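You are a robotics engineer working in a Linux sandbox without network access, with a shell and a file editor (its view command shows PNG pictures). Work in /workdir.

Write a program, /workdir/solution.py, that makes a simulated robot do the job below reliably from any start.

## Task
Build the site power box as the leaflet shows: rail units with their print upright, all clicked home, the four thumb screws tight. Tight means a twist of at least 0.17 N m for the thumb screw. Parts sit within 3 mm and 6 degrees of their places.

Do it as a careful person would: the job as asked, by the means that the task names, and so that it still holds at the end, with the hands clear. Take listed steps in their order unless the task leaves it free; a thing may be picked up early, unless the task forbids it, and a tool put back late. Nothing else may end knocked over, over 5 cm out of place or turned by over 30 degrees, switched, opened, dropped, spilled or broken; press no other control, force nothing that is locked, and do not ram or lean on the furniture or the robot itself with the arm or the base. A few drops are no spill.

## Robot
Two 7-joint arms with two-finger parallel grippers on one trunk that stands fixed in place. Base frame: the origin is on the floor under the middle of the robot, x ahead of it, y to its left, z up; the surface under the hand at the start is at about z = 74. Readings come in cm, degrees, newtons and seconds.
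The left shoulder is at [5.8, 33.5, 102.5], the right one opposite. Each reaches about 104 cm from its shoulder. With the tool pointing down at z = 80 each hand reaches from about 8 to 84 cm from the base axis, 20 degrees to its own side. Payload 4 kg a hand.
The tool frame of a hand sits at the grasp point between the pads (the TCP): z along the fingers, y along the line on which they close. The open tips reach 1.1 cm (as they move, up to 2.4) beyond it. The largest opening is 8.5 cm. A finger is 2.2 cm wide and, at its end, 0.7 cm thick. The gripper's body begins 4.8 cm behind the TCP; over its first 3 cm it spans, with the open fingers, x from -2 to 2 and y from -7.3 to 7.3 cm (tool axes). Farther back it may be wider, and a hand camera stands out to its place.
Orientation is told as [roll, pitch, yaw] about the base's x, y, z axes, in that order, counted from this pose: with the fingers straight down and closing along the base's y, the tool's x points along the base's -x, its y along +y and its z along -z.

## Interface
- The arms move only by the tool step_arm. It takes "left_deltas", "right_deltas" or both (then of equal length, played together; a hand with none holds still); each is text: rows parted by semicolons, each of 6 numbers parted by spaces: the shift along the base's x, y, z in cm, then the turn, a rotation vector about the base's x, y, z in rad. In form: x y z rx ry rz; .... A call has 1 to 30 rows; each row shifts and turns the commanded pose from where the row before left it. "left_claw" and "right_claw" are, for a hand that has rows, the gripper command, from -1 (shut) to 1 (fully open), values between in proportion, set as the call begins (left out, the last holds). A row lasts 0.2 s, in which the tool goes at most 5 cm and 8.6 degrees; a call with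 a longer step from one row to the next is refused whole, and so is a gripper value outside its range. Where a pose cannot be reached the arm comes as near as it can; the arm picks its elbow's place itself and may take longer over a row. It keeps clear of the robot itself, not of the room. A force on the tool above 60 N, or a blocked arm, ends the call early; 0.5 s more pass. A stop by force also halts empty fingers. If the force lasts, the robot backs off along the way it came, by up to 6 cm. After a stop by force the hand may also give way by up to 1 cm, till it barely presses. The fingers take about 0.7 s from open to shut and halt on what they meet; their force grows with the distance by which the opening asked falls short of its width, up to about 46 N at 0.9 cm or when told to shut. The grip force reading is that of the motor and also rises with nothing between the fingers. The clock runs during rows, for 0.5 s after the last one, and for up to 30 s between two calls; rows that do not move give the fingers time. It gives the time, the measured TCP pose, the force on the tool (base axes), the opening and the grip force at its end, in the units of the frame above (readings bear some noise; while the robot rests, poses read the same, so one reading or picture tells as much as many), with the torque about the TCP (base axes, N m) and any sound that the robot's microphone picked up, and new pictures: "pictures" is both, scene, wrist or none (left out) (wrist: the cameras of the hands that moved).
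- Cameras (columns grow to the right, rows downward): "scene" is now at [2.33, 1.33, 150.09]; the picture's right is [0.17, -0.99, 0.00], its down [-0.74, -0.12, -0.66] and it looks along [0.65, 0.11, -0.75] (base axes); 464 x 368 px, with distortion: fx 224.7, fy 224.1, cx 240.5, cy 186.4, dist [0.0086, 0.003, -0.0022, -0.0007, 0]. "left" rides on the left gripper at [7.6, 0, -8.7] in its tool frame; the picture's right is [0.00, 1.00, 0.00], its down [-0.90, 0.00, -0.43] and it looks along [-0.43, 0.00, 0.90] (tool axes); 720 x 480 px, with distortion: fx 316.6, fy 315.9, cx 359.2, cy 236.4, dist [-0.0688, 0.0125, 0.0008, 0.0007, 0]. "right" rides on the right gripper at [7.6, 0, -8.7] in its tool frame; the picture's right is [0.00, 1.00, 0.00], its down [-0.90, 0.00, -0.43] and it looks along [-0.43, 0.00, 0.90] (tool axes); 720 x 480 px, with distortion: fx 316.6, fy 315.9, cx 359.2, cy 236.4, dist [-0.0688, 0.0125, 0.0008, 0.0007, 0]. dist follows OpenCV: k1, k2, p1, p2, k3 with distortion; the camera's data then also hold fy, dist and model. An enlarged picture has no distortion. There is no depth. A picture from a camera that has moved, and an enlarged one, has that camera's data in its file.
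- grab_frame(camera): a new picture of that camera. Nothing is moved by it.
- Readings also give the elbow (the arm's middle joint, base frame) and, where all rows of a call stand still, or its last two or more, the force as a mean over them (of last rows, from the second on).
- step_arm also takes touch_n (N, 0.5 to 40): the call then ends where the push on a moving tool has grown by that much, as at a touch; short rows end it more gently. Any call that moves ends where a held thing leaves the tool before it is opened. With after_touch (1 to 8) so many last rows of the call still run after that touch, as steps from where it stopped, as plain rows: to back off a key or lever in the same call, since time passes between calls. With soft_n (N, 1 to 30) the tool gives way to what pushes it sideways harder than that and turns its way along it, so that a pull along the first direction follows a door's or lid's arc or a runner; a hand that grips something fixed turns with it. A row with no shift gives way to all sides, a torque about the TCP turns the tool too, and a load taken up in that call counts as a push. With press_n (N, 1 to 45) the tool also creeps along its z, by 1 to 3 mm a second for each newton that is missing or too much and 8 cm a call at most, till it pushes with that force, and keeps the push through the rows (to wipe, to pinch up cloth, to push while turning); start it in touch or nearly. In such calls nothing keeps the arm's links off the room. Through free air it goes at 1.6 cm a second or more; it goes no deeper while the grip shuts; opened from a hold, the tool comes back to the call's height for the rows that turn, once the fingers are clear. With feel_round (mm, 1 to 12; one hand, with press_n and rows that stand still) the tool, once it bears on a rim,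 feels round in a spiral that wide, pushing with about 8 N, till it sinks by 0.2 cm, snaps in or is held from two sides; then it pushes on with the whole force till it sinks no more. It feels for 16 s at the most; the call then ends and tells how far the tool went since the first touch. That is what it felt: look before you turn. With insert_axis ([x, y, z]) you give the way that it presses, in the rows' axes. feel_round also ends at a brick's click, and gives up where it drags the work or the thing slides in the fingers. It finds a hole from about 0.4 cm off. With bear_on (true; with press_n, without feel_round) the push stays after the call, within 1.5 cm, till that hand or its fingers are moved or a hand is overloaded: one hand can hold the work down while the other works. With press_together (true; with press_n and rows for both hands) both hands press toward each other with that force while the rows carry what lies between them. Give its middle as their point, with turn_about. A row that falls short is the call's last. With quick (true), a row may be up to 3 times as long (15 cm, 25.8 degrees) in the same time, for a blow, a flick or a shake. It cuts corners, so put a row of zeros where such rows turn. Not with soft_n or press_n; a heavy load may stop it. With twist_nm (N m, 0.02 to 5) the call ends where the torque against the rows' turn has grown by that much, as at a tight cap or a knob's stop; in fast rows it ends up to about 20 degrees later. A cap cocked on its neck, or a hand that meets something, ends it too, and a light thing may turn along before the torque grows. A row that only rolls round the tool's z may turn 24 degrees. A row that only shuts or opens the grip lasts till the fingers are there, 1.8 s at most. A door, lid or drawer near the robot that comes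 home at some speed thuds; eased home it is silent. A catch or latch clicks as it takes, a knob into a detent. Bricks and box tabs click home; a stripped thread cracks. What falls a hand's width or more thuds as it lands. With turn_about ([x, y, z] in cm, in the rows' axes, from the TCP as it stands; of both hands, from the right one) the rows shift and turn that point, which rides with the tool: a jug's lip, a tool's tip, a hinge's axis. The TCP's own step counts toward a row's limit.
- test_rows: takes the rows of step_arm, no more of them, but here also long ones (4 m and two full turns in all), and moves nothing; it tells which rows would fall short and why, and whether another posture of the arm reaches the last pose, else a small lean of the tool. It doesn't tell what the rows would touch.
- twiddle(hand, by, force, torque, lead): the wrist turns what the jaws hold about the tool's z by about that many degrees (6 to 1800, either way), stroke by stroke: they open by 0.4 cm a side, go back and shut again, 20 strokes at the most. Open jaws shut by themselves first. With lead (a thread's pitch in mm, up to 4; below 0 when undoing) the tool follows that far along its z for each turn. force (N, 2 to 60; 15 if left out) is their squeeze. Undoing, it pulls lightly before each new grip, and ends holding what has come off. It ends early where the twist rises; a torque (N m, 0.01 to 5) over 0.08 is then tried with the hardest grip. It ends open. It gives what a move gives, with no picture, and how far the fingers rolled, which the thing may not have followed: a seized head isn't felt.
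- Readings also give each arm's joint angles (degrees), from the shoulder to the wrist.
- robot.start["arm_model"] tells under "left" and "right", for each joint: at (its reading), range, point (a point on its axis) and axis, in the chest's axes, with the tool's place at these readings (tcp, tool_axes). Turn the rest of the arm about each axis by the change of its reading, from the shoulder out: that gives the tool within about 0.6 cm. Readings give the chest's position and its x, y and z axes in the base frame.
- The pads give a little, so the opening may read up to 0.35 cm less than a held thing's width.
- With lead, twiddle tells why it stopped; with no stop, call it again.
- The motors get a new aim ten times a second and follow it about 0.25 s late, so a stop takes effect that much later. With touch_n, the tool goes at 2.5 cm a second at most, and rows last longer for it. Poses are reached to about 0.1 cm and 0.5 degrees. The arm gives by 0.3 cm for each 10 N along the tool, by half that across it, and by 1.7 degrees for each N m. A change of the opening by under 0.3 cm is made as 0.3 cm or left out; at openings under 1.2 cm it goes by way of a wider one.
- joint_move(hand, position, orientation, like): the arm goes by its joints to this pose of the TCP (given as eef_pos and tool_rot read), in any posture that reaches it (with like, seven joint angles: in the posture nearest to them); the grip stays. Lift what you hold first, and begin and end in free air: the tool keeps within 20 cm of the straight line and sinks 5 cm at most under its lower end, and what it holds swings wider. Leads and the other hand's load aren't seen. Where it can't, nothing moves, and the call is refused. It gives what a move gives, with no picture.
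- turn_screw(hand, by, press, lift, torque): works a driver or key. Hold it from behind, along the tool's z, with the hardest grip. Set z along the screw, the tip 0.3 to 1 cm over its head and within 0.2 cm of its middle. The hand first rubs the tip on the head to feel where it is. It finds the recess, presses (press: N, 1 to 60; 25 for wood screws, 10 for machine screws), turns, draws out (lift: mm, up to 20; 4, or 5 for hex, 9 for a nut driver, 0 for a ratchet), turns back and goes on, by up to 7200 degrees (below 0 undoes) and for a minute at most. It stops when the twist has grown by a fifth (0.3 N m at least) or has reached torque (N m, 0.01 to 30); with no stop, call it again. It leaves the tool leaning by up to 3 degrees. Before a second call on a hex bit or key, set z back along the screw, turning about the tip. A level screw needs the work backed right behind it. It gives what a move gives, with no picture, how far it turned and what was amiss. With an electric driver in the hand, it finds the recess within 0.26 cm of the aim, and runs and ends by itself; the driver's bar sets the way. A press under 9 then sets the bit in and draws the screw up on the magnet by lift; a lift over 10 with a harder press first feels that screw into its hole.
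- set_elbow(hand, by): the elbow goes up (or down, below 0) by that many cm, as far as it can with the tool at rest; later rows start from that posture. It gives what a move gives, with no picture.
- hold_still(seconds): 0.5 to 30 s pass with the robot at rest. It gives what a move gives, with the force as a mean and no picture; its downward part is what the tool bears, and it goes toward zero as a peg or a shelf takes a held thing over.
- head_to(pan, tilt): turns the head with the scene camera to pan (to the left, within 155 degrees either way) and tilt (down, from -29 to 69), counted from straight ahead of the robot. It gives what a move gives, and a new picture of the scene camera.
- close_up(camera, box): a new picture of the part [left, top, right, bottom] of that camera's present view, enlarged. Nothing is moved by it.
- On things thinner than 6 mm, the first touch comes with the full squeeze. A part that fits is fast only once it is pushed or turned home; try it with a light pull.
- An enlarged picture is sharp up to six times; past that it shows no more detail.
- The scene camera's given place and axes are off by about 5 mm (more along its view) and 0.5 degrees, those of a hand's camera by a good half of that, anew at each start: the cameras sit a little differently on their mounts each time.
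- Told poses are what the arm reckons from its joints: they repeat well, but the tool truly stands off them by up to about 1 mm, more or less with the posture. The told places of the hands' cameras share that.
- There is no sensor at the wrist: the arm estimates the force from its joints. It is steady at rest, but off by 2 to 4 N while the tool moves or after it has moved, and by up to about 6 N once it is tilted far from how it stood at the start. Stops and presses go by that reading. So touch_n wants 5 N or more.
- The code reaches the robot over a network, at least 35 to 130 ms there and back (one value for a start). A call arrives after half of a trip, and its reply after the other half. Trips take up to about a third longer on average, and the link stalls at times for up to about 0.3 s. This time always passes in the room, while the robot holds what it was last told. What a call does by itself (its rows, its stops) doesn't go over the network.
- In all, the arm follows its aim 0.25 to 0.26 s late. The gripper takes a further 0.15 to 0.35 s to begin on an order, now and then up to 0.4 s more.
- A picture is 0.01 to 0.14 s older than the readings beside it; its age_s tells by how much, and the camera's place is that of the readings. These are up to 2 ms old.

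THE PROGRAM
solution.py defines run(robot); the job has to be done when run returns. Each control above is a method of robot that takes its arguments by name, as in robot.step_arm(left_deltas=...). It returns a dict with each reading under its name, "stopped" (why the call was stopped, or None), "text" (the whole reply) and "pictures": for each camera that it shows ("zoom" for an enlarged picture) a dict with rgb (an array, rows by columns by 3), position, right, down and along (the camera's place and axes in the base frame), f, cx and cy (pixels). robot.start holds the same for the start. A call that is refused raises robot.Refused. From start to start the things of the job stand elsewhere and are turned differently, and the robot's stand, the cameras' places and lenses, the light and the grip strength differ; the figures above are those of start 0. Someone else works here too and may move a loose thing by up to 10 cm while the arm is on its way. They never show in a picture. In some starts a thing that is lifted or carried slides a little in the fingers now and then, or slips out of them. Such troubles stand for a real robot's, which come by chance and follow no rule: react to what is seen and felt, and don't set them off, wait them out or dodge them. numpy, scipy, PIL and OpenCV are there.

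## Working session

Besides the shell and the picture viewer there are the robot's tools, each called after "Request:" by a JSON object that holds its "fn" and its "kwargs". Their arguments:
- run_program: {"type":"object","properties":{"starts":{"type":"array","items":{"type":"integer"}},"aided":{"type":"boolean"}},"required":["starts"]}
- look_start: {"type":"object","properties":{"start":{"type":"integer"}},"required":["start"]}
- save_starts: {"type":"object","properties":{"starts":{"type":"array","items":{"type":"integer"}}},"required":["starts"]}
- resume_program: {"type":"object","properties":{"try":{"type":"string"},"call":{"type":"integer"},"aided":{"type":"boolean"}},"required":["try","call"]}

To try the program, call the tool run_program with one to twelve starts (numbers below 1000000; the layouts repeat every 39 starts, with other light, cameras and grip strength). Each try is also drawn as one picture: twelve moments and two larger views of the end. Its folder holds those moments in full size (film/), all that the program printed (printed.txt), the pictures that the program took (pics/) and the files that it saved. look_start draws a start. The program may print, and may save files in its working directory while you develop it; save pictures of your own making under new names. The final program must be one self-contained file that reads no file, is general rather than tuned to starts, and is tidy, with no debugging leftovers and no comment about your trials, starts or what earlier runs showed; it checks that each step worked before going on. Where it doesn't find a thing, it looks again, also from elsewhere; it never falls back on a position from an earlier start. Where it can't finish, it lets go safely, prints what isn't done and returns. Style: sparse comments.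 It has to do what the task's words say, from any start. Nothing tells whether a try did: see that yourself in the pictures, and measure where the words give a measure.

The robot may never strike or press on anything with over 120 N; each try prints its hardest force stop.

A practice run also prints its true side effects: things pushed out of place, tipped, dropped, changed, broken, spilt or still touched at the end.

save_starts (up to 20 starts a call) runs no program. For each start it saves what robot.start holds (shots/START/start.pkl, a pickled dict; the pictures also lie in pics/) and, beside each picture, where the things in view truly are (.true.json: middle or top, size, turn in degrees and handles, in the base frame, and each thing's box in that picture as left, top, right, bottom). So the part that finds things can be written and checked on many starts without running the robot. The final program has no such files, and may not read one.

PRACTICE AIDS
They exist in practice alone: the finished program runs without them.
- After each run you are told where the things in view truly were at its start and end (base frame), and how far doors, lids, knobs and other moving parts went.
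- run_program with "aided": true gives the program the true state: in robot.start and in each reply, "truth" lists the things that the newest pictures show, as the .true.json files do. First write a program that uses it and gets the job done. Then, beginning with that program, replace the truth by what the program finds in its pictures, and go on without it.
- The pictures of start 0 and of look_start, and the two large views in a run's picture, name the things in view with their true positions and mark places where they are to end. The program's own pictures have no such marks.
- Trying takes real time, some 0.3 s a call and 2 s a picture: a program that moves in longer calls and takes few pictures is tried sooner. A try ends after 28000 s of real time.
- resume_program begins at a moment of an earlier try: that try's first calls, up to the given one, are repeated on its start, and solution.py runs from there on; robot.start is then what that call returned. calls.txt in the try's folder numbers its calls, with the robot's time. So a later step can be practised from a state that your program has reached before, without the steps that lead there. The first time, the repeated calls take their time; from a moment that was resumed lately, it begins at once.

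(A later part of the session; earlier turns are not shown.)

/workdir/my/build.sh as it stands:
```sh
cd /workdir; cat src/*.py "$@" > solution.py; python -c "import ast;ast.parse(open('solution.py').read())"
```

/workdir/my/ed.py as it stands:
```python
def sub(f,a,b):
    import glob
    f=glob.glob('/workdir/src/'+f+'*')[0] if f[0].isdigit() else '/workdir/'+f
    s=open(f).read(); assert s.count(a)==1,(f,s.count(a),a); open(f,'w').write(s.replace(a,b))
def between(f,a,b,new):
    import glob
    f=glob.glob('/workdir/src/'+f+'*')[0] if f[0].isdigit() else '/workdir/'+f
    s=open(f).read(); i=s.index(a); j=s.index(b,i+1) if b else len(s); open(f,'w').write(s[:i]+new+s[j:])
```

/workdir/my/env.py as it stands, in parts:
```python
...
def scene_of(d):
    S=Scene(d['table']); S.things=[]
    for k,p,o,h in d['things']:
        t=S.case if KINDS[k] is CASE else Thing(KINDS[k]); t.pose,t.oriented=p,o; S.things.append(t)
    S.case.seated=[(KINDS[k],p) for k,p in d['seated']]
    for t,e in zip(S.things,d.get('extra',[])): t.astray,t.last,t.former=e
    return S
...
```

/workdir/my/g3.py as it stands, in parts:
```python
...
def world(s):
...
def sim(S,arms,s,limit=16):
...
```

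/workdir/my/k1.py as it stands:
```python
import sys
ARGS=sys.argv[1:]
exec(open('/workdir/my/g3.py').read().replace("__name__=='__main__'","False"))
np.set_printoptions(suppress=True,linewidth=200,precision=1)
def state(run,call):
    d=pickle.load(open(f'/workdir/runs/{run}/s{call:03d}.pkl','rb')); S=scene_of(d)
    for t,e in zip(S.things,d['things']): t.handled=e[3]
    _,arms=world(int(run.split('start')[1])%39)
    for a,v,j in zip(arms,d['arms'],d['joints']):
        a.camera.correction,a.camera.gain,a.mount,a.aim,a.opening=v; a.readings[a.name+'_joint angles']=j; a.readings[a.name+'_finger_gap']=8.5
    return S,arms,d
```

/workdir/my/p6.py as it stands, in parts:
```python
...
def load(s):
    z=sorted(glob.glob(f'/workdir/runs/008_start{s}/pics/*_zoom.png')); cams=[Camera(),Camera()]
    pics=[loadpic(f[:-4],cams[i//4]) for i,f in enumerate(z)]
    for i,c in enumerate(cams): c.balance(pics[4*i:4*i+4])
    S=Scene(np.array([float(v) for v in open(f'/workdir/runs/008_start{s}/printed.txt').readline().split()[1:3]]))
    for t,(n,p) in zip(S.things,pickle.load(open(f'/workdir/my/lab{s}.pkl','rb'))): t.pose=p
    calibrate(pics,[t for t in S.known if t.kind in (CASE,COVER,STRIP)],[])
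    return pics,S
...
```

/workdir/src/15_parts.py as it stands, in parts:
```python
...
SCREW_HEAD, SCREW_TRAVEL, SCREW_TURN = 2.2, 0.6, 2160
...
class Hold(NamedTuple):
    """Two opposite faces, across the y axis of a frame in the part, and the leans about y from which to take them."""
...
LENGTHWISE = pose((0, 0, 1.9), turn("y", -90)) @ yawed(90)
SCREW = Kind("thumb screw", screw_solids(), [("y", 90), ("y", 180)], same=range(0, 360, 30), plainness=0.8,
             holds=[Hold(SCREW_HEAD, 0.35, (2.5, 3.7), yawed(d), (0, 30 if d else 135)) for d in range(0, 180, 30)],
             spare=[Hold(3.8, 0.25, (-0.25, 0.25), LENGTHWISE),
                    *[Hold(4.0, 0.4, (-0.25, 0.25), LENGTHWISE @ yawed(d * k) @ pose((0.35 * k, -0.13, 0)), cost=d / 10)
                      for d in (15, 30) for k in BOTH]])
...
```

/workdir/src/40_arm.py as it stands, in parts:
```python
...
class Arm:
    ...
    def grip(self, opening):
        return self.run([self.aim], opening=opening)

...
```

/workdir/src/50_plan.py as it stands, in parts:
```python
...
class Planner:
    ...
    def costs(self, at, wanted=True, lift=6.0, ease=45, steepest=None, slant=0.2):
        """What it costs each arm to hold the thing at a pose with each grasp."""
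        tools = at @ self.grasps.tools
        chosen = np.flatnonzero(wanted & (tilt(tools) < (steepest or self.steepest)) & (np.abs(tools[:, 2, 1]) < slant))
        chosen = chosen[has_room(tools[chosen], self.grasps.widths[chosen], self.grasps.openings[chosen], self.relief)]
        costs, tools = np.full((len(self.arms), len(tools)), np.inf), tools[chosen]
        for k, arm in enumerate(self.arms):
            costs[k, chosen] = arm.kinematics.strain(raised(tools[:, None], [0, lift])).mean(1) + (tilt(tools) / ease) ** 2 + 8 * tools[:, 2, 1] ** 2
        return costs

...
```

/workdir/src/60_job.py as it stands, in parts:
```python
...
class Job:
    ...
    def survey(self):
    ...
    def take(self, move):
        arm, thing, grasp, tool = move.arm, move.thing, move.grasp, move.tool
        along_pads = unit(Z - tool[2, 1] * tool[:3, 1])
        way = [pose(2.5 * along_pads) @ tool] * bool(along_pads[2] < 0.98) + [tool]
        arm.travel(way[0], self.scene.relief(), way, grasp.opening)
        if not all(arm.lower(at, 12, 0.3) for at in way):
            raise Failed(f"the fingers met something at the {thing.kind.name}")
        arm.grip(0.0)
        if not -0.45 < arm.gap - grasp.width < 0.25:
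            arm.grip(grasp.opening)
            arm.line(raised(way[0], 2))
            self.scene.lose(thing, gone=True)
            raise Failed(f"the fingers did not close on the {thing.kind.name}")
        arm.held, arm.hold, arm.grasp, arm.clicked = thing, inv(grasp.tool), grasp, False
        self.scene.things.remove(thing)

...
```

```bash
cd /workdir; cat src/20_sight.py
```

```text
# ---------------------------------------------------------------- seeing

def camera_pose(shot):
    u, _, v = np.linalg.svd(np.c_[shot["right"], shot["down"], shot["along"]])
    return pose(shot["position"], u @ v)


class Camera:
    """What has been learned about a hand's camera: its error on the mount and its colour balance."""

    def __init__(self):
        self.correction, self.gain = np.eye(4), np.ones(3, np.float32)

    def balance(self, pictures):
        pixels = np.vstack([p.rgb[::4, ::4].reshape(-1, 3) for p in pictures]) + 1.0
        hue = np.log(pixels[:, 1:] / pixels[:, :1])
        chosen = (hue[:, 0] > 0.12) & (hue[:, 0] < 0.7) & (np.abs(hue[:, 0] - hue[:, 1] - 0.08) < 0.25) & (pixels[:, 1] > 60)
        for _ in range(3):
            chosen = (np.linalg.norm(hue - np.median(hue[chosen], 0), axis=1) < 0.12) & (pixels[:, 1] > 60)
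        self.gain = (TABLE_TINT / np.median(pixels[chosen], 0)).astype(np.float32)


class Picture:
    def __init__(self, shot, camera, tool, gap, shadow=0.25):
        self.rgb, self.camera, self.told, self.shadow = np.asarray(shot["rgb"]), camera, camera_pose(shot), shadow
        self.focal, self.middle = shot["f"], np.array([shot["cx"], shot["cy"]])
        self.size = np.array(self.rgb.shape[1::-1])
        self.fingers = (finger_shape(round(gap, 1)), tool)

    @cached_property
    def colours(self):
        return opponent(np.where(self.rgb.min(-1, keepdims=True) > 245, 255, self.rgb * self.camera.gain).astype(np.float32))

    @property
    def pose(self):
        return self.told @ self.camera.correction

    @property
    def eye(self):
        return self.pose[:3, 3]

    def project(self, points):
        local = (points - self.eye) @ self.pose[:3, :3]
        return local[..., :2] / np.maximum(local[..., 2:], 1.0) * self.focal + self.middle

    def shows(self, points, margin=6):
        pixels = self.project(points)
        return np.all((pixels > margin) & (pixels < self.size - margin), -1) & ((points - self.eye) @ self.pose[:3, 2] > 4)

    def rays(self, pixels):
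        return np.c_[(pixels - self.middle) / self.focal, np.ones(len(pixels))] @ self.pose[:3, :3].T

    def on_level(self, pixels, z):
        rays = self.rays(pixels)
        return self.eye + rays * ((z - self.eye[2]) / np.minimum(rays[:, 2:], -0.05))

    def sample(self, pixels):
        pixels = np.float32(pixels)
        return cv2.remap(self.colours, pixels[..., 0], pixels[..., 1], cv2.INTER_LINEAR, borderMode=cv2.BORDER_REPLICATE)

    def suits(self, colour, material, normal, ray):
        """How well colours suit surfaces, allowing for the hand's shadow; glancing or downward faces may mirror anything."""
        mirroring = np.clip(np.maximum(0.45 - np.abs(np.sum(normal * unit(ray), -1)), -0.2 - normal[..., 2]) / 0.2, 0, 1) * (material > 0)
        plain = np.maximum(likeness(colour, material, normal[..., 2] > 0.75), self.shadow * likeness(colour, material, False))
        return np.maximum(plain, 0.3 * mirroring)

    def paint(self, image, shape, at, scale, offset=0.0, values=None):
        """Draws a shape into a scaled image, low solids first."""
        solids = [apply(at, points) for points in shape.solids]
        for k in np.argsort([points[:, 2].max() for points in solids]):
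            corners = cv2.convexHull(np.int32((((self.project(solids[k]) + 0.5) * scale - 0.5) - offset) * 8))
            cv2.fillConvexPoly(image, corners, int(shape.material[k] + 1 if values is None else values[k]), shift=3)


class Edges:
    """Points on the edges of a thing as a picture should show them, each with the nearby edges that it does show."""

    def __init__(self, thing, others, picture, reach):
        self.picture, eye, own = picture, picture.eye, thing.parts
        spacing = max(4 * np.linalg.norm(thing.centre - eye) / picture.focal, thing.kind.shape.radius / 45)
        found = [(at, *shape.outline(apply(inv(at), eye), spacing)) for shape, at in own]
        points = np.vstack([apply(at, p) for at, p, _ in found])
        along = np.vstack([d @ at[:3, :3].T for at, _, d in found])
        shown = picture.shows(points)
        points, along = points[shown], along[shown]
        across = unit(np.cross(along, points - eye))
        far = np.linalg.norm(points - eye, axis=1)
        aside = across * (1.5 * far / picture.focal)[:, None]
        sides = cast(own + others + [picture.fingers], eye, np.vstack([points - aside, points + aside]))
        depth, material, normal, owner = [v.reshape(2, len(points), *v.shape[1:]) for v in sides]
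        mine = (owner >= 0) & (owner < len(own))
        crease = mine.all(0) & (material[0] == material[1])
        keep = (mine.any(0) & (depth.max(0) > 1 - 0.15 / far) & (mine | (depth > 1 - 0.15 / far)).all(0)
                & np.where(crease, np.sum(normal[0] * normal[1], 1) < 0.6, material[0] != material[1]))
        keep &= ~(crease & (material[0] == BLACK))
        self.points, self.crease, self.count = points[keep], crease[keep], int(keep.sum())
        self.pixel = np.median(far) / picture.focal if self.count else 1.0
        if self.count:
            self.match(along[keep], across[keep], material[:, keep], normal[:, keep], mine[:, keep], reach)

    def match(self, along, across, material, facing, mine, reach):
        picture, pixels = self.picture, self.picture.project(self.points)
        tangent = unit(picture.project(self.points + 0.01 * along) - pixels)
        normal = tangent[:, ::-1] * (1, -1)
        normal *= np.sign(np.sum(normal * (picture.project(self.points + 0.01 * across) - pixels), 1))[:, None]
        self.slope = np.stack([np.sum((picture.project(self.points + 0.001 * e) - pixels) * normal, 1) for e in np.eye(3)], 1) * 1000
        half = int(np.clip(reach / self.pixel, 3, 70)) + 5
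        steps = np.arange(-half, half + 1)
        line = pixels[:, None] + steps[:, None] * normal[:, None]
        profile = np.mean([picture.sample(line + k * tangent[:, None]) for k in (-2.4, -1.2, 0, 1.2, 2.4)], 0)
        rise = np.linalg.norm(gaussian_filter1d(profile, 1.1, axis=1, order=1) * (1, 0.55, 1.3), axis=-1)
        colours, rays = gaussian_filter1d(profile, 0.8, axis=1), (self.points - picture.eye)[:, None]
        suits = [picture.suits(colours, m[:, None], n[:, None], rays) for m, n in zip(material, facing)]
        sides = []
        for k, shift in ((0, 1), (1, -1)):
            expected, opposite = [np.maximum(np.roll(suits[j], 2 * shift, 1), np.roll(suits[j], 4 * shift, 1)) for j in (k, 1 - k)]
            sides.append(np.where(mine[k][:, None], 0.1 + 0.9 * expected, np.maximum(expected, 0.6 - 0.5 * opposite)))
        weight = np.sqrt(sides[0] * sides[1]) ** 1.5 * np.clip((rise - 0.7) / (rise + 2), 0, 1)
        weight[(rise <= np.roll(rise, 1, 1)) | (rise < np.roll(rise, -1, 1)) | (np.abs(steps) > half - 4)] = 0
        best = np.argsort(-weight, axis=1)[:, :5]
        before, peak, after = [np.take_along_axis(np.roll(rise, k, 1), best, 1) for k in (1, 0, -1)]
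        self.offsets = steps[best] + np.clip(0.5 * (before - after) / np.minimum(before - 2 * peak + after, -1e-6), -0.5, 0.5)
        self.weights = np.take_along_axis(weight, best, 1) * np.where(self.crease, 0.3, 1)[:, None]

    def jacobian(self, frame):
        return np.c_[self.slope @ frame[:3, :3], np.cross(self.points - frame[:3, 3], self.slope) @ frame[:3, :3]]

    def pull(self, shift, blur):
        """For each point: where the picture wants it, and how firmly."""
        blur = max(blur / self.pixel, 0.7)
        shares = self.weights * np.exp(-((self.offsets - shift[:, None]) / blur) ** 2 / 2)
        total = shares.sum(1)
        firmness = total / (total + 0.15) / blur ** 2 / max(2.0, self.count / 60)
        return np.sum(shares * self.offsets, 1) / (total + 1e-9), firmness

    def support(self, slack=0.06):
        """The share of the outline that the picture bears out, and the number of points tried."""
        if not self.count or self.crease.all():
            return 0.0, 0
        near = self.weights * np.exp(-(self.offsets / max(slack / self.pixel, 1.3)) ** 2 / 2)
        return float(np.mean(np.minimum(near.max(1)[~self.crease] / 0.3, 1))), int(np.sum(~self.crease))


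ON_TABLE = np.r_[2, 2, 0.004, np.radians([0.03, 0.03, 15])]
ANYHOW = np.r_[0.8, 0.8, 0.8, np.radians([12, 12, 12])]
NUDGED = ON_TABLE * (0.25, 0.25, 1, 1, 1, 0.4)
IN_HAND = np.r_[0.12, 0.05, 0.1, np.radians([0.4, 0.8, 0.4])]
SLID = IN_HAND * (2, 1, 4, 1, 7, 1)
SLIDES = [pose((0, 0, out), turn("y", degrees)) for out in (0, 0.8) for degrees in (0, -12, 12, -25, 25, -40, 40)]
ROUGH, FINE = (0.6, 0.3, 0.14, 0.06, 0.03), (0.25, 0.1, 0.04, 0.02)


def fit(thing, pictures, others, spread=ON_TABLE, frame=None, blurs=ROUGH):
    """Moves a thing to where the pictures show its edges, as far as the spread about the frame allows."""
    start, state = thing.pose, np.zeros(6)
    frame = pose(thing.centre) if frame is None else frame
    for blur in blurs:
        views = [e for e in (Edges(thing, others, p, 2.5 * blur) for p in pictures) if e.count]
        jacobians, step = [e.jacobian(frame @ pose(state[:3])) for e in views], np.zeros(6)
        for sharpening in (1, 1, 0.8, 0.8, 0.6, 0.6):
            stiffness, force = np.diag(spread ** -2.0), -state / spread ** 2
            for e, j in zip(views, jacobians):
                wanted, firmness = e.pull(j @ step, blur * sharpening)
                stiffness, force = stiffness + j.T @ (j * firmness[:, None]), force + j.T @ (firmness * wanted)
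            step = np.linalg.solve(stiffness, force)
        state += step
        thing.pose = frame @ twist(state) @ inv(frame) @ start


def support(thing, pictures, others, slack=0.06):
    shares, counts = np.array([Edges(thing, others, p, 3 * slack).support(slack) for p in pictures]).T
    return shares @ counts / max(counts.sum(), 1), int(counts.sum())


def covering(thing, picture, count, border=0.0):
    """About count pixels over a thing's box in a picture, and the area that each stands for."""
    corners = picture.project(apply(thing.pose, thing.kind.shape.corners))
    low, high = corners.min(0) - border * np.ptp(corners, axis=0), corners.max(0) + border * np.ptp(corners, axis=0)
    step = np.sqrt(np.prod(high - low) / count)
    return grid(*[np.arange(a, b, step) for a, b in zip(low, high)]), (step * np.linalg.norm(thing.centre - picture.eye) / picture.focal) ** 2


def compare(thing, others, picture, pixels):
    """At each pixel: the material expected, how well the colour suits it, and whether the thing itself should show."""
    rays = picture.rays(pixels)
    _, material, normal, owner = cast(thing.parts + others + [picture.fingers], picture.eye, picture.eye + 20 * rays)
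    inside = np.all((pixels > 3) & (pixels < picture.size - 4), -1)
    suits = picture.suits(picture.sample(pixels[None])[0], material, normal, rays)
    return material, suits * inside, inside & (owner >= 0) & (owner < len(thing.parts))


def exposure(thing, picture, others):
    """The share of a thing that a picture should show."""
    if not picture.shows(apply(thing.pose, thing.kind.shape.corners), -100).any():
        return 0.0
    pixels, _ = covering(thing, picture, 300)
    whole = cast(thing.parts, picture.eye, picture.eye + 20 * picture.rays(pixels))[3] >= 0
    return compare(thing, others, picture, pixels)[2].sum() / max(whole.sum(), 1)


def judge(thing, pictures, others, slack=0.1):
    """How well outline and colours in the pictures bear out a thing's pose, from 0 to 1."""
    found = [compare(thing, others, p, covering(thing, p, 400)[0]) for p in pictures]
    suits = np.concatenate([np.minimum(suits[shown] / 0.4, 1) for _, suits, shown in found])
    return support(thing, pictures, others, slack)[0] * np.sqrt(suits.sum() / max(len(suits), 1))


def refit(thing, pictures, others, near, far, frame=None, changes=(np.eye(4),)):
    """Fits within the near spread; if that is doubtful and a wider fit from a changed pose is clearly better, takes that."""
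    def explained(candidate):
        return sum(np.minimum(compare(candidate, others, p, around)[1], 0.4).mean() for p, around in zip(pictures, pixels)) / 0.4

    start, frame = thing.pose, pose(thing.centre) if frame is None else frame
    fit(thing, pictures, others, near, frame, FINE)
    merit = judge(thing, pictures, others)
    if merit < 0.82:
        pixels = [covering(thing, p, 1500, 0.2)[0] for p in pictures]
        best = merit + 3 * explained(thing) + 0.15
        for change in changes:
            trial = thing.copy(frame @ change @ inv(frame) @ start)
            fit(trial, pictures, others, far, frame)
            found = judge(trial, pictures, others)
            if found > max(merit, 0.5) and (score := found + 3 * explained(trial)) > best:
                thing.pose, best, merit = trial.pose, score, found
    return merit


def orient(thing, pictures, others):
    """Turns a thing to the one of its lookalike poses whose lever, dot or holes show; tells whether one clearly does."""
    if len(thing.kind.alike) <= len(thing.kind.same):
        return True
    twins = [thing.copy(thing.pose @ by) for by in thing.kind.alike]
    scores = np.zeros(len(twins))
    for picture in pictures:
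        pixels, area = covering(thing, picture, 6000)
        materials, suits, _ = map(np.array, zip(*[compare(twin, others, picture, pixels) for twin in twins]))
        marks = np.isin(materials, thing.kind.marks).any(0) & (materials != materials[0]).any(0)
        scores += np.minimum(suits[:, marks] / 0.4, 1).sum(1) * area
    clear = bool(scores.max() - np.sort(scores)[-2] > 0.15)
    if clear:
        thing.pose = twins[scores.argmax()].pose
    return clear


def calibrate(pictures, things, others):
    """Finds the cameras' errors on their mounts from several views of things on the table."""
    cameras = list(dict.fromkeys(p.camera for p in pictures))
    mount_error, arm_error = np.r_[[0.35] * 3, [0.006] * 3], np.r_[[0.04] * 3, [0.0006] * 3]
    unknowns = cameras + pictures + things
    spread = np.concatenate([mount_error] * len(cameras) + [arm_error] * len(pictures) + [ON_TABLE] * len(things))
    starts = [c.correction for c in cameras] + [p.told for p in pictures] + [t.pose for t in things]
    frames, state = {t: pose(t.centre) for t in things}, np.zeros(len(spread))
    for blur in (0.7, 0.45, 0.25, 0.12, 0.06, 0.03):
        views, step = [], np.zeros(len(spread))
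        for picture, thing in itertools.product(pictures, things):
            if picture.shows(thing.centre, -100):
                e = Edges(thing, others + [part for t in things if t is not thing for part in t.parts], picture, 2.5 * blur)
                if e.count:
                    columns = np.concatenate([6 * unknowns.index(u) + np.arange(6) for u in (picture.camera, picture, thing)])
                    views.append((e, columns, np.c_[-np.tile(e.jacobian(picture.pose), 2), e.jacobian(frames[thing])]))
        for sharpening in (1, 1, 0.8, 0.6):
            stiffness, force = np.diag(spread ** -2.0), -state / spread ** 2
            for e, columns, j in views:
                wanted, firmness = e.pull(j @ step[columns], blur * sharpening)
                stiffness[np.ix_(columns, columns)] += j.T @ (j * firmness[:, None])
                force[columns] += j.T @ (firmness * wanted)
            step = np.linalg.solve(stiffness, force)
        state += step
        for unknown, start, six in zip(unknowns, starts, state.reshape(-1, 6)):
            if unknown in cameras:
                unknown.correction = start @ twist(six)
            elif unknown in pictures:
                unknown.told = start @ twist(six)
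            else:
                unknown.pose = unknown.kind.settled(frames[unknown] @ twist(six) @ inv(frames[unknown]) @ start)


class Search:
    """Matches a kind's outline and colours against the parts of a picture that nothing known explains."""

    def __init__(self, kind, picture, known, table):
        self.kind, self.picture, shape = kind, picture, kind.shape
        self.cell = max(0.16, shape.radius / 32)
        self.scale = min(1.0, (picture.eye[2] - TABLE_Z) / picture.focal / self.cell)
        colours = cv2.resize(picture.colours, None, fx=self.scale, fy=self.scale, interpolation=cv2.INTER_AREA)
        taken = np.zeros(colours.shape[:2], np.uint8)
        for other, at in known + [picture.fingers]:
            if picture.shows(apply(at, other.corners), -300).any():
                layer = np.zeros_like(taken)
                picture.paint(layer, other, at, self.scale)
                taken |= layer
        pixels = grid(np.arange(taken.shape[0]), np.arange(taken.shape[1]))[:, ::-1]
        self.places = picture.on_level((pixels + 0.5) / self.scale - 0.5, TABLE_Z + min(shape.centre[2], 2)).reshape(*taken.shape, 3)
        self.free = free = (taken == 0) & np.all(np.abs(self.places[..., :2] - table) < TABLE_HALF - 0.3, -1)
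        self.bare = bare = likeness(colours, 0, False)
        self.materials = list(dict.fromkeys([kind.colour, *shape.material[~shape.hollow]]))
        suits = [np.maximum(likeness(colours, m), 0.6 * likeness(colours, m, False)) for m in self.materials]
        suits = [s ** 4 / (s ** 3 + bare ** 3 + 1e-9) for s in suits]
        self.gains = [np.float32((1.25 * s - 0.25 - 0.7 * bare * (1 - s)) * free) for s in suits]
        self.own = np.float32(suits[0] * free)

    def spots(self, count=4):
        """Likely middles, as (amount of the kind's colour, cell)."""
        size = max(self.kind.shape.radius * 0.35, 0.6) / self.cell
        amount = cv2.GaussianBlur(self.own, (0, 0), size, borderType=cv2.BORDER_CONSTANT)
        rows, columns = np.nonzero((amount >= cv2.dilate(amount, np.ones((int(size) * 2 + 1,) * 2))) & (amount > 0.04))
        return sorted(((amount[r, c], (r, c)) for r, c in zip(rows, columns)), reverse=True)[:count]

    def best(self, cell):
        """The best pose near a cell for each way of lying, as (score, pose)."""
        picture, shape, results = self.picture, self.kind.shape, []
        room = int(shape.radius * 0.75 / self.cell) + 3
        ring = np.ones((2 * int(0.6 / self.cell + 1) + 1,) * 2, np.uint8)
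        for rest in self.kind.rests[self.kind is SCREW:]:
            turns = spaced(0, 360, min(15, 50 / shape.radius + 1))[:-1]
            level = apply(rest, shape.centre)[2]
            middle = picture.on_level((np.array([cell[::-1]]) + 0.5) / self.scale - 0.5, level)[0]
            poses = pose(middle * (1, 1, 0), turn("z", turns)) @ rest
            pixels = (picture.project(apply(poses, shape.corners)).reshape(-1, 2) + 0.5) * self.scale - 0.5
            low = np.maximum(pixels.min(0), -200).astype(int) - len(ring)
            width, height = np.minimum(pixels.max(0), np.add(self.own.shape[::-1], 200)).astype(int) + len(ring) - low
            shift = np.float32([[1, 0, room - low[0]], [0, 1, room - low[1]]])
            windows = [cv2.warpAffine(g, shift, (width + 2 * room, height + 2 * room)) for g in self.gains + [self.own]]
            trials = []
            for at in poses:
                labels = np.zeros((height, width), np.uint8)
                picture.paint(labels, shape, at, self.scale, low)
                body = np.uint8(labels > 0)
                masks = [labels == m + 1 for m in self.materials] + [-0.7 * (cv2.dilate(body, ring) - body)]
                scores = sum(cv2.matchTemplate(w, np.float32(m), cv2.TM_CCORR) for w, m in zip(windows, masks))
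                _, score, _, place = cv2.minMaxLoc(scores)
                there = picture.on_level(picture.project(middle)[None] + np.subtract(place, room) / self.scale, level)[0]
                trials.append((score * self.cell ** 2, pose(there - middle) @ at))
            results.append(max(trials, key=lambda trial: trial[0]))
        return results


class Evidence:
    """For each pixel of some pictures: how much better a kind's materials explain it than the things known."""
    STEP = 4

    def __init__(self, kind, pictures, known, table):
        self.kind, self.pictures, self.maps = kind, pictures, []
        for picture in pictures:
            size = picture.size // self.STEP
            colours = cv2.resize(picture.colours[:size[1] * self.STEP, :size[0] * self.STEP], tuple(size), interpolation=cv2.INTER_AREA)
            rays = picture.rays((grid(np.arange(size[1]), np.arange(size[0]))[:, ::-1] + 0.5) * self.STEP - 0.5)
            chunks = [cast(known + [picture.fingers], picture.eye, picture.eye + 20 * part) for part in np.array_split(rays, 8)]
            depth, material, normal, owner = [np.concatenate(v).reshape(*size[::-1], *v[0].shape[1:]) for v in zip(*chunks)]
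            rays = rays.reshape(normal.shape)
            beyond = (owner < 0) & np.any(np.abs((picture.eye + 20 * depth[..., None] * rays)[..., :2] - table) > TABLE_HALF - 0.4, -1)
            brightest = np.full(len(MATERIALS), 255.0)
            for m in np.unique(material[material != BLACK]):
                brightest[m] = 1.1 * np.percentile(colours[material == m, 0], 75)
            usual = 0
            for shift in ((0, 0), (0, 1), (0, -1), (1, 0), (-1, 0)):
                m, n = np.roll(material, shift, (0, 1)), np.roll(normal, shift, (0, 1))
                glare = np.maximum(colours[..., 0] / brightest[m] - 1, 0) / 0.12
                usual = np.maximum(usual, picture.suits(colours, m, n, rays) * np.exp(-glare ** 2 / 2))
            usual = np.maximum(usual, beyond * likeness(colours, MATERIALS.index("steel"), False))
            gains = np.zeros((len(MATERIALS), *size[::-1]), np.float32)
            for m in set(kind.shape.material) - {-1}:
                gains[m] = np.log((np.maximum(likeness(colours, m), 0.6 * likeness(colours, m, False)) + 0.1) / (usual + 0.1))
            self.maps.append((gains, np.float32(20 * depth)))

    def lookup(self, picture, points, depth):
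        """The cells of points in a picture, and whether nothing known hides them there."""
        local = apply(np.float32(inv(picture.pose)), points).astype(np.float32)
        cells = (local[..., :2] / np.maximum(local[..., 2:], 1) * picture.focal + picture.middle + 0.5) / self.STEP
        columns, rows = [np.clip(cells[..., k], 0, depth.shape[1 - k] - 1).astype(int) for k in (0, 1)]
        return rows, columns, (np.abs(cells[..., 0] - columns) < 1) & (np.abs(cells[..., 1] - rows) < 1) & (local[..., 2] < depth[rows, columns] + 0.6)

    def scores(self, poses, count=250):
        points, material, normal = self.kind.shape.surface(count)
        placed, total = apply(poses, points), 0
        for picture, (gains, depth) in zip(self.pictures, self.maps):
            rows, columns, shown = self.lookup(picture, placed, depth)
            facing = unit(apply(inv(poses), picture.eye[None])[:, 0] - self.kind.shape.centre) @ normal.T
            total += np.mean(gains[material, rows, columns] * shown * np.maximum(facing, 0), 1)
        return total

    def spots(self, around, relief, count):
        """The places near a point at which most of the kind's colour goes unexplained, as (amount, place)."""
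        amounts, shape = 0, self.kind.shape
        places = around + grid(spaced(-24, 24, 0.6), spaced(-24, 24, 0.6), [0])
        places[:, 2] = relief.under(places, 0) + min(shape.centre[2], 2)
        for picture, (gains, depth) in zip(self.pictures, self.maps):
            size = 0.4 * shape.radius * picture.focal / self.STEP / np.linalg.norm(places.mean(0) - picture.eye)
            rows, columns, shown = self.lookup(picture, places, depth)
            amounts += np.sqrt(cv2.GaussianBlur(np.maximum(gains[self.kind.colour], 0), (0, 0), size)[rows, columns] * shown)
        amounts *= np.exp(-(np.linalg.norm((places - around)[:, :2], axis=1) / 32) ** 2)
        for _ in range(count):
            yield amounts.max() / len(self.pictures), (best := places[amounts.argmax()])
            amounts *= np.linalg.norm(places - best, axis=1) > 1.3 * shape.radius

    def poses(self, spot, relief):
        """Likely poses near a spot, as (score, pose): some with any turn, and one for each side that may be down."""
        sides = np.concatenate([turn("x", (0, 90, 180, 270)), turn("y", (90, 270))])
        found = self.breed(spot, relief, Rotation.random(3000, 0).as_matrix(), np.ones(3), 40, 4)
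        return found + [best for side in sides for best in self.breed(spot, relief, turn("z", np.arange(0, 360, 0.7)) @ side, (0.2, 0.2, 1), 8, 1)]

    def breed(self, spot, relief, turns, freedom, width, count):
        """Improves poses that rest on the relief by random changes, keeping unlike ones."""
        shape, random = self.kind.shape, np.random.default_rng(0)
        middles = spot + 0.25 * shape.radius * random.normal(size=(len(turns), 3))
        points = apply(pose(middles - turns @ shape.centre, turns), shape.surface(250)[0])
        middles[:, 2] += np.percentile(relief.under(points, 0) - points[..., 2], 97, axis=1)
        for spread in (0.3, 0.25, 0.2, 0.15, 0.1, 0.07, 0.05, 0):
            poses = pose(middles - turns @ shape.centre, turns)
            points = apply(poses, shape.surface(250)[0])
            sunk = relief.under(points, 0) - points[..., 2]
            scores = self.scores(poses) - 2 * np.clip(sunk - 0.3, 0, 1).mean(1) - 0.1 * np.maximum(-0.3 - sunk.max(1), 0)
            kept, open_ = [], np.ones(len(poses), bool)
            while len(kept) < (width if spread else count) and open_.any():
                kept.append(k := np.flatnonzero(open_)[scores[open_].argmax()])
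                open_ &= (np.linalg.norm(middles - middles[k], axis=1) > (spread or 0.3) * shape.radius) | (angle(turns, turns[k]) > (100 * spread or 25))
            parents = np.r_[kept, np.repeat(kept, np.linspace(40, 10, len(kept)).astype(int))]
            steps = spread * random.normal(size=(2, len(parents), 3)) * (np.arange(len(parents)) >= len(kept))[:, None]
            turns, middles = spin(steps[0] * freedom) @ turns[parents], middles[parents] + 0.4 * shape.radius * steps[1]
        return list(zip(scores[kept], poses[kept]))
```

```bash
cd /workdir
cat > /tmp/e.py <<'E'
from ed import *
sub('15',"spare=[Hold(3.8, 0.25, (-0.25, 0.25), LENGTHWISE),","spare=[Hold(3.8, 0.25, (-0.6, -0.2), LENGTHWISE),")
sub('15',"Hold(4.0, 0.4, (-0.25, 0.25), LENGTHWISE @","Hold(4.0, 0.4, (-0.6, -0.2), LENGTHWISE @")
sub('50',"self.grasps.openings[chosen], self.relief)]","self.grasps.openings[chosen], self.relief, 0.1 * self.bold)]")
sub('60',"""        arm.grip(0.0)
        if not -0.45 < arm.gap - grasp.width < 0.25:""","""        arm.grip(0.0)
        if thing.kind is SCREW and SCREW_HEAD < arm.gap < grasp.width:
            grasp = grasp._replace(width=round(arm.gap, 1))
        if not -0.45 < arm.gap - grasp.width < 0.25:""")
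E
PYTHONPATH=/workdir/my python /tmp/e.py
cat > my/g4.py <<'E'
import sys,re
exec(open('/workdir/my/k1.py').read())
def snaps():
    out={}
    for r in sorted(glob.glob('/workdir/runs/0*_start*')):
        fs=glob.glob(r+'/survey.pkl') or sorted(glob.glob(r+'/s[0-9]*.pkl'),key=lambda f:int(re.findall(r's(\d+)\.pkl',f)[0]))[:1]
        for f in fs:
            d=pickle.load(open(f,'rb'))
            if isinstance(d,dict) and 'things' in d and not d['seated'] and len(d['things'])==23 and all(p is not None for _,p,_,_ in d['things']): out[int(r.split('start')[1])%39]=f
    return out
if __name__=='__main__':
    SN=snaps()
    if not ARGS: print(sorted(SN), 'missing',[s for s in range(39) if s not in SN], 'lab',[s for s in range(39) if os.path.exists(f'/workdir/my/lab{s}.pkl')])
    for s in map(int,ARGS):
        S,arms=world(s)
        if s in SN: S=scene_of(pickle.load(open(SN[s],'rb')))
        for t in S.things: t.oriented=True
        sim(S,arms,s,20)
E
python my/g4.py; cat my/gpar.sh
```

```text
[1, 2, 3, 4, 5, 6, 7, 8, 9, 11, 12, 13, 14, 15, 16, 17, 18, 20, 21, 22, 23, 24, 25, 26, 28, 29, 30, 31, 32] missing [0, 10, 19, 27, 33, 34, 35, 36, 37, 38] lab [0, 3, 7, 10, 16, 21, 27, 38]
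export OMP_NUM_THREADS=1 OPENBLAS_NUM_THREADS=1; cd /workdir
(python my/g3.py $1 > /tmp/a.txt 2>&1 & python my/g3.py $2 > /tmp/b.txt 2>&1; wait); cat /tmp/a.txt /tmp/b.txt
```

```bash
cd /workdir; bash my/build.sh my/dbg.py my/e5.py
```

```text
(no output)
```

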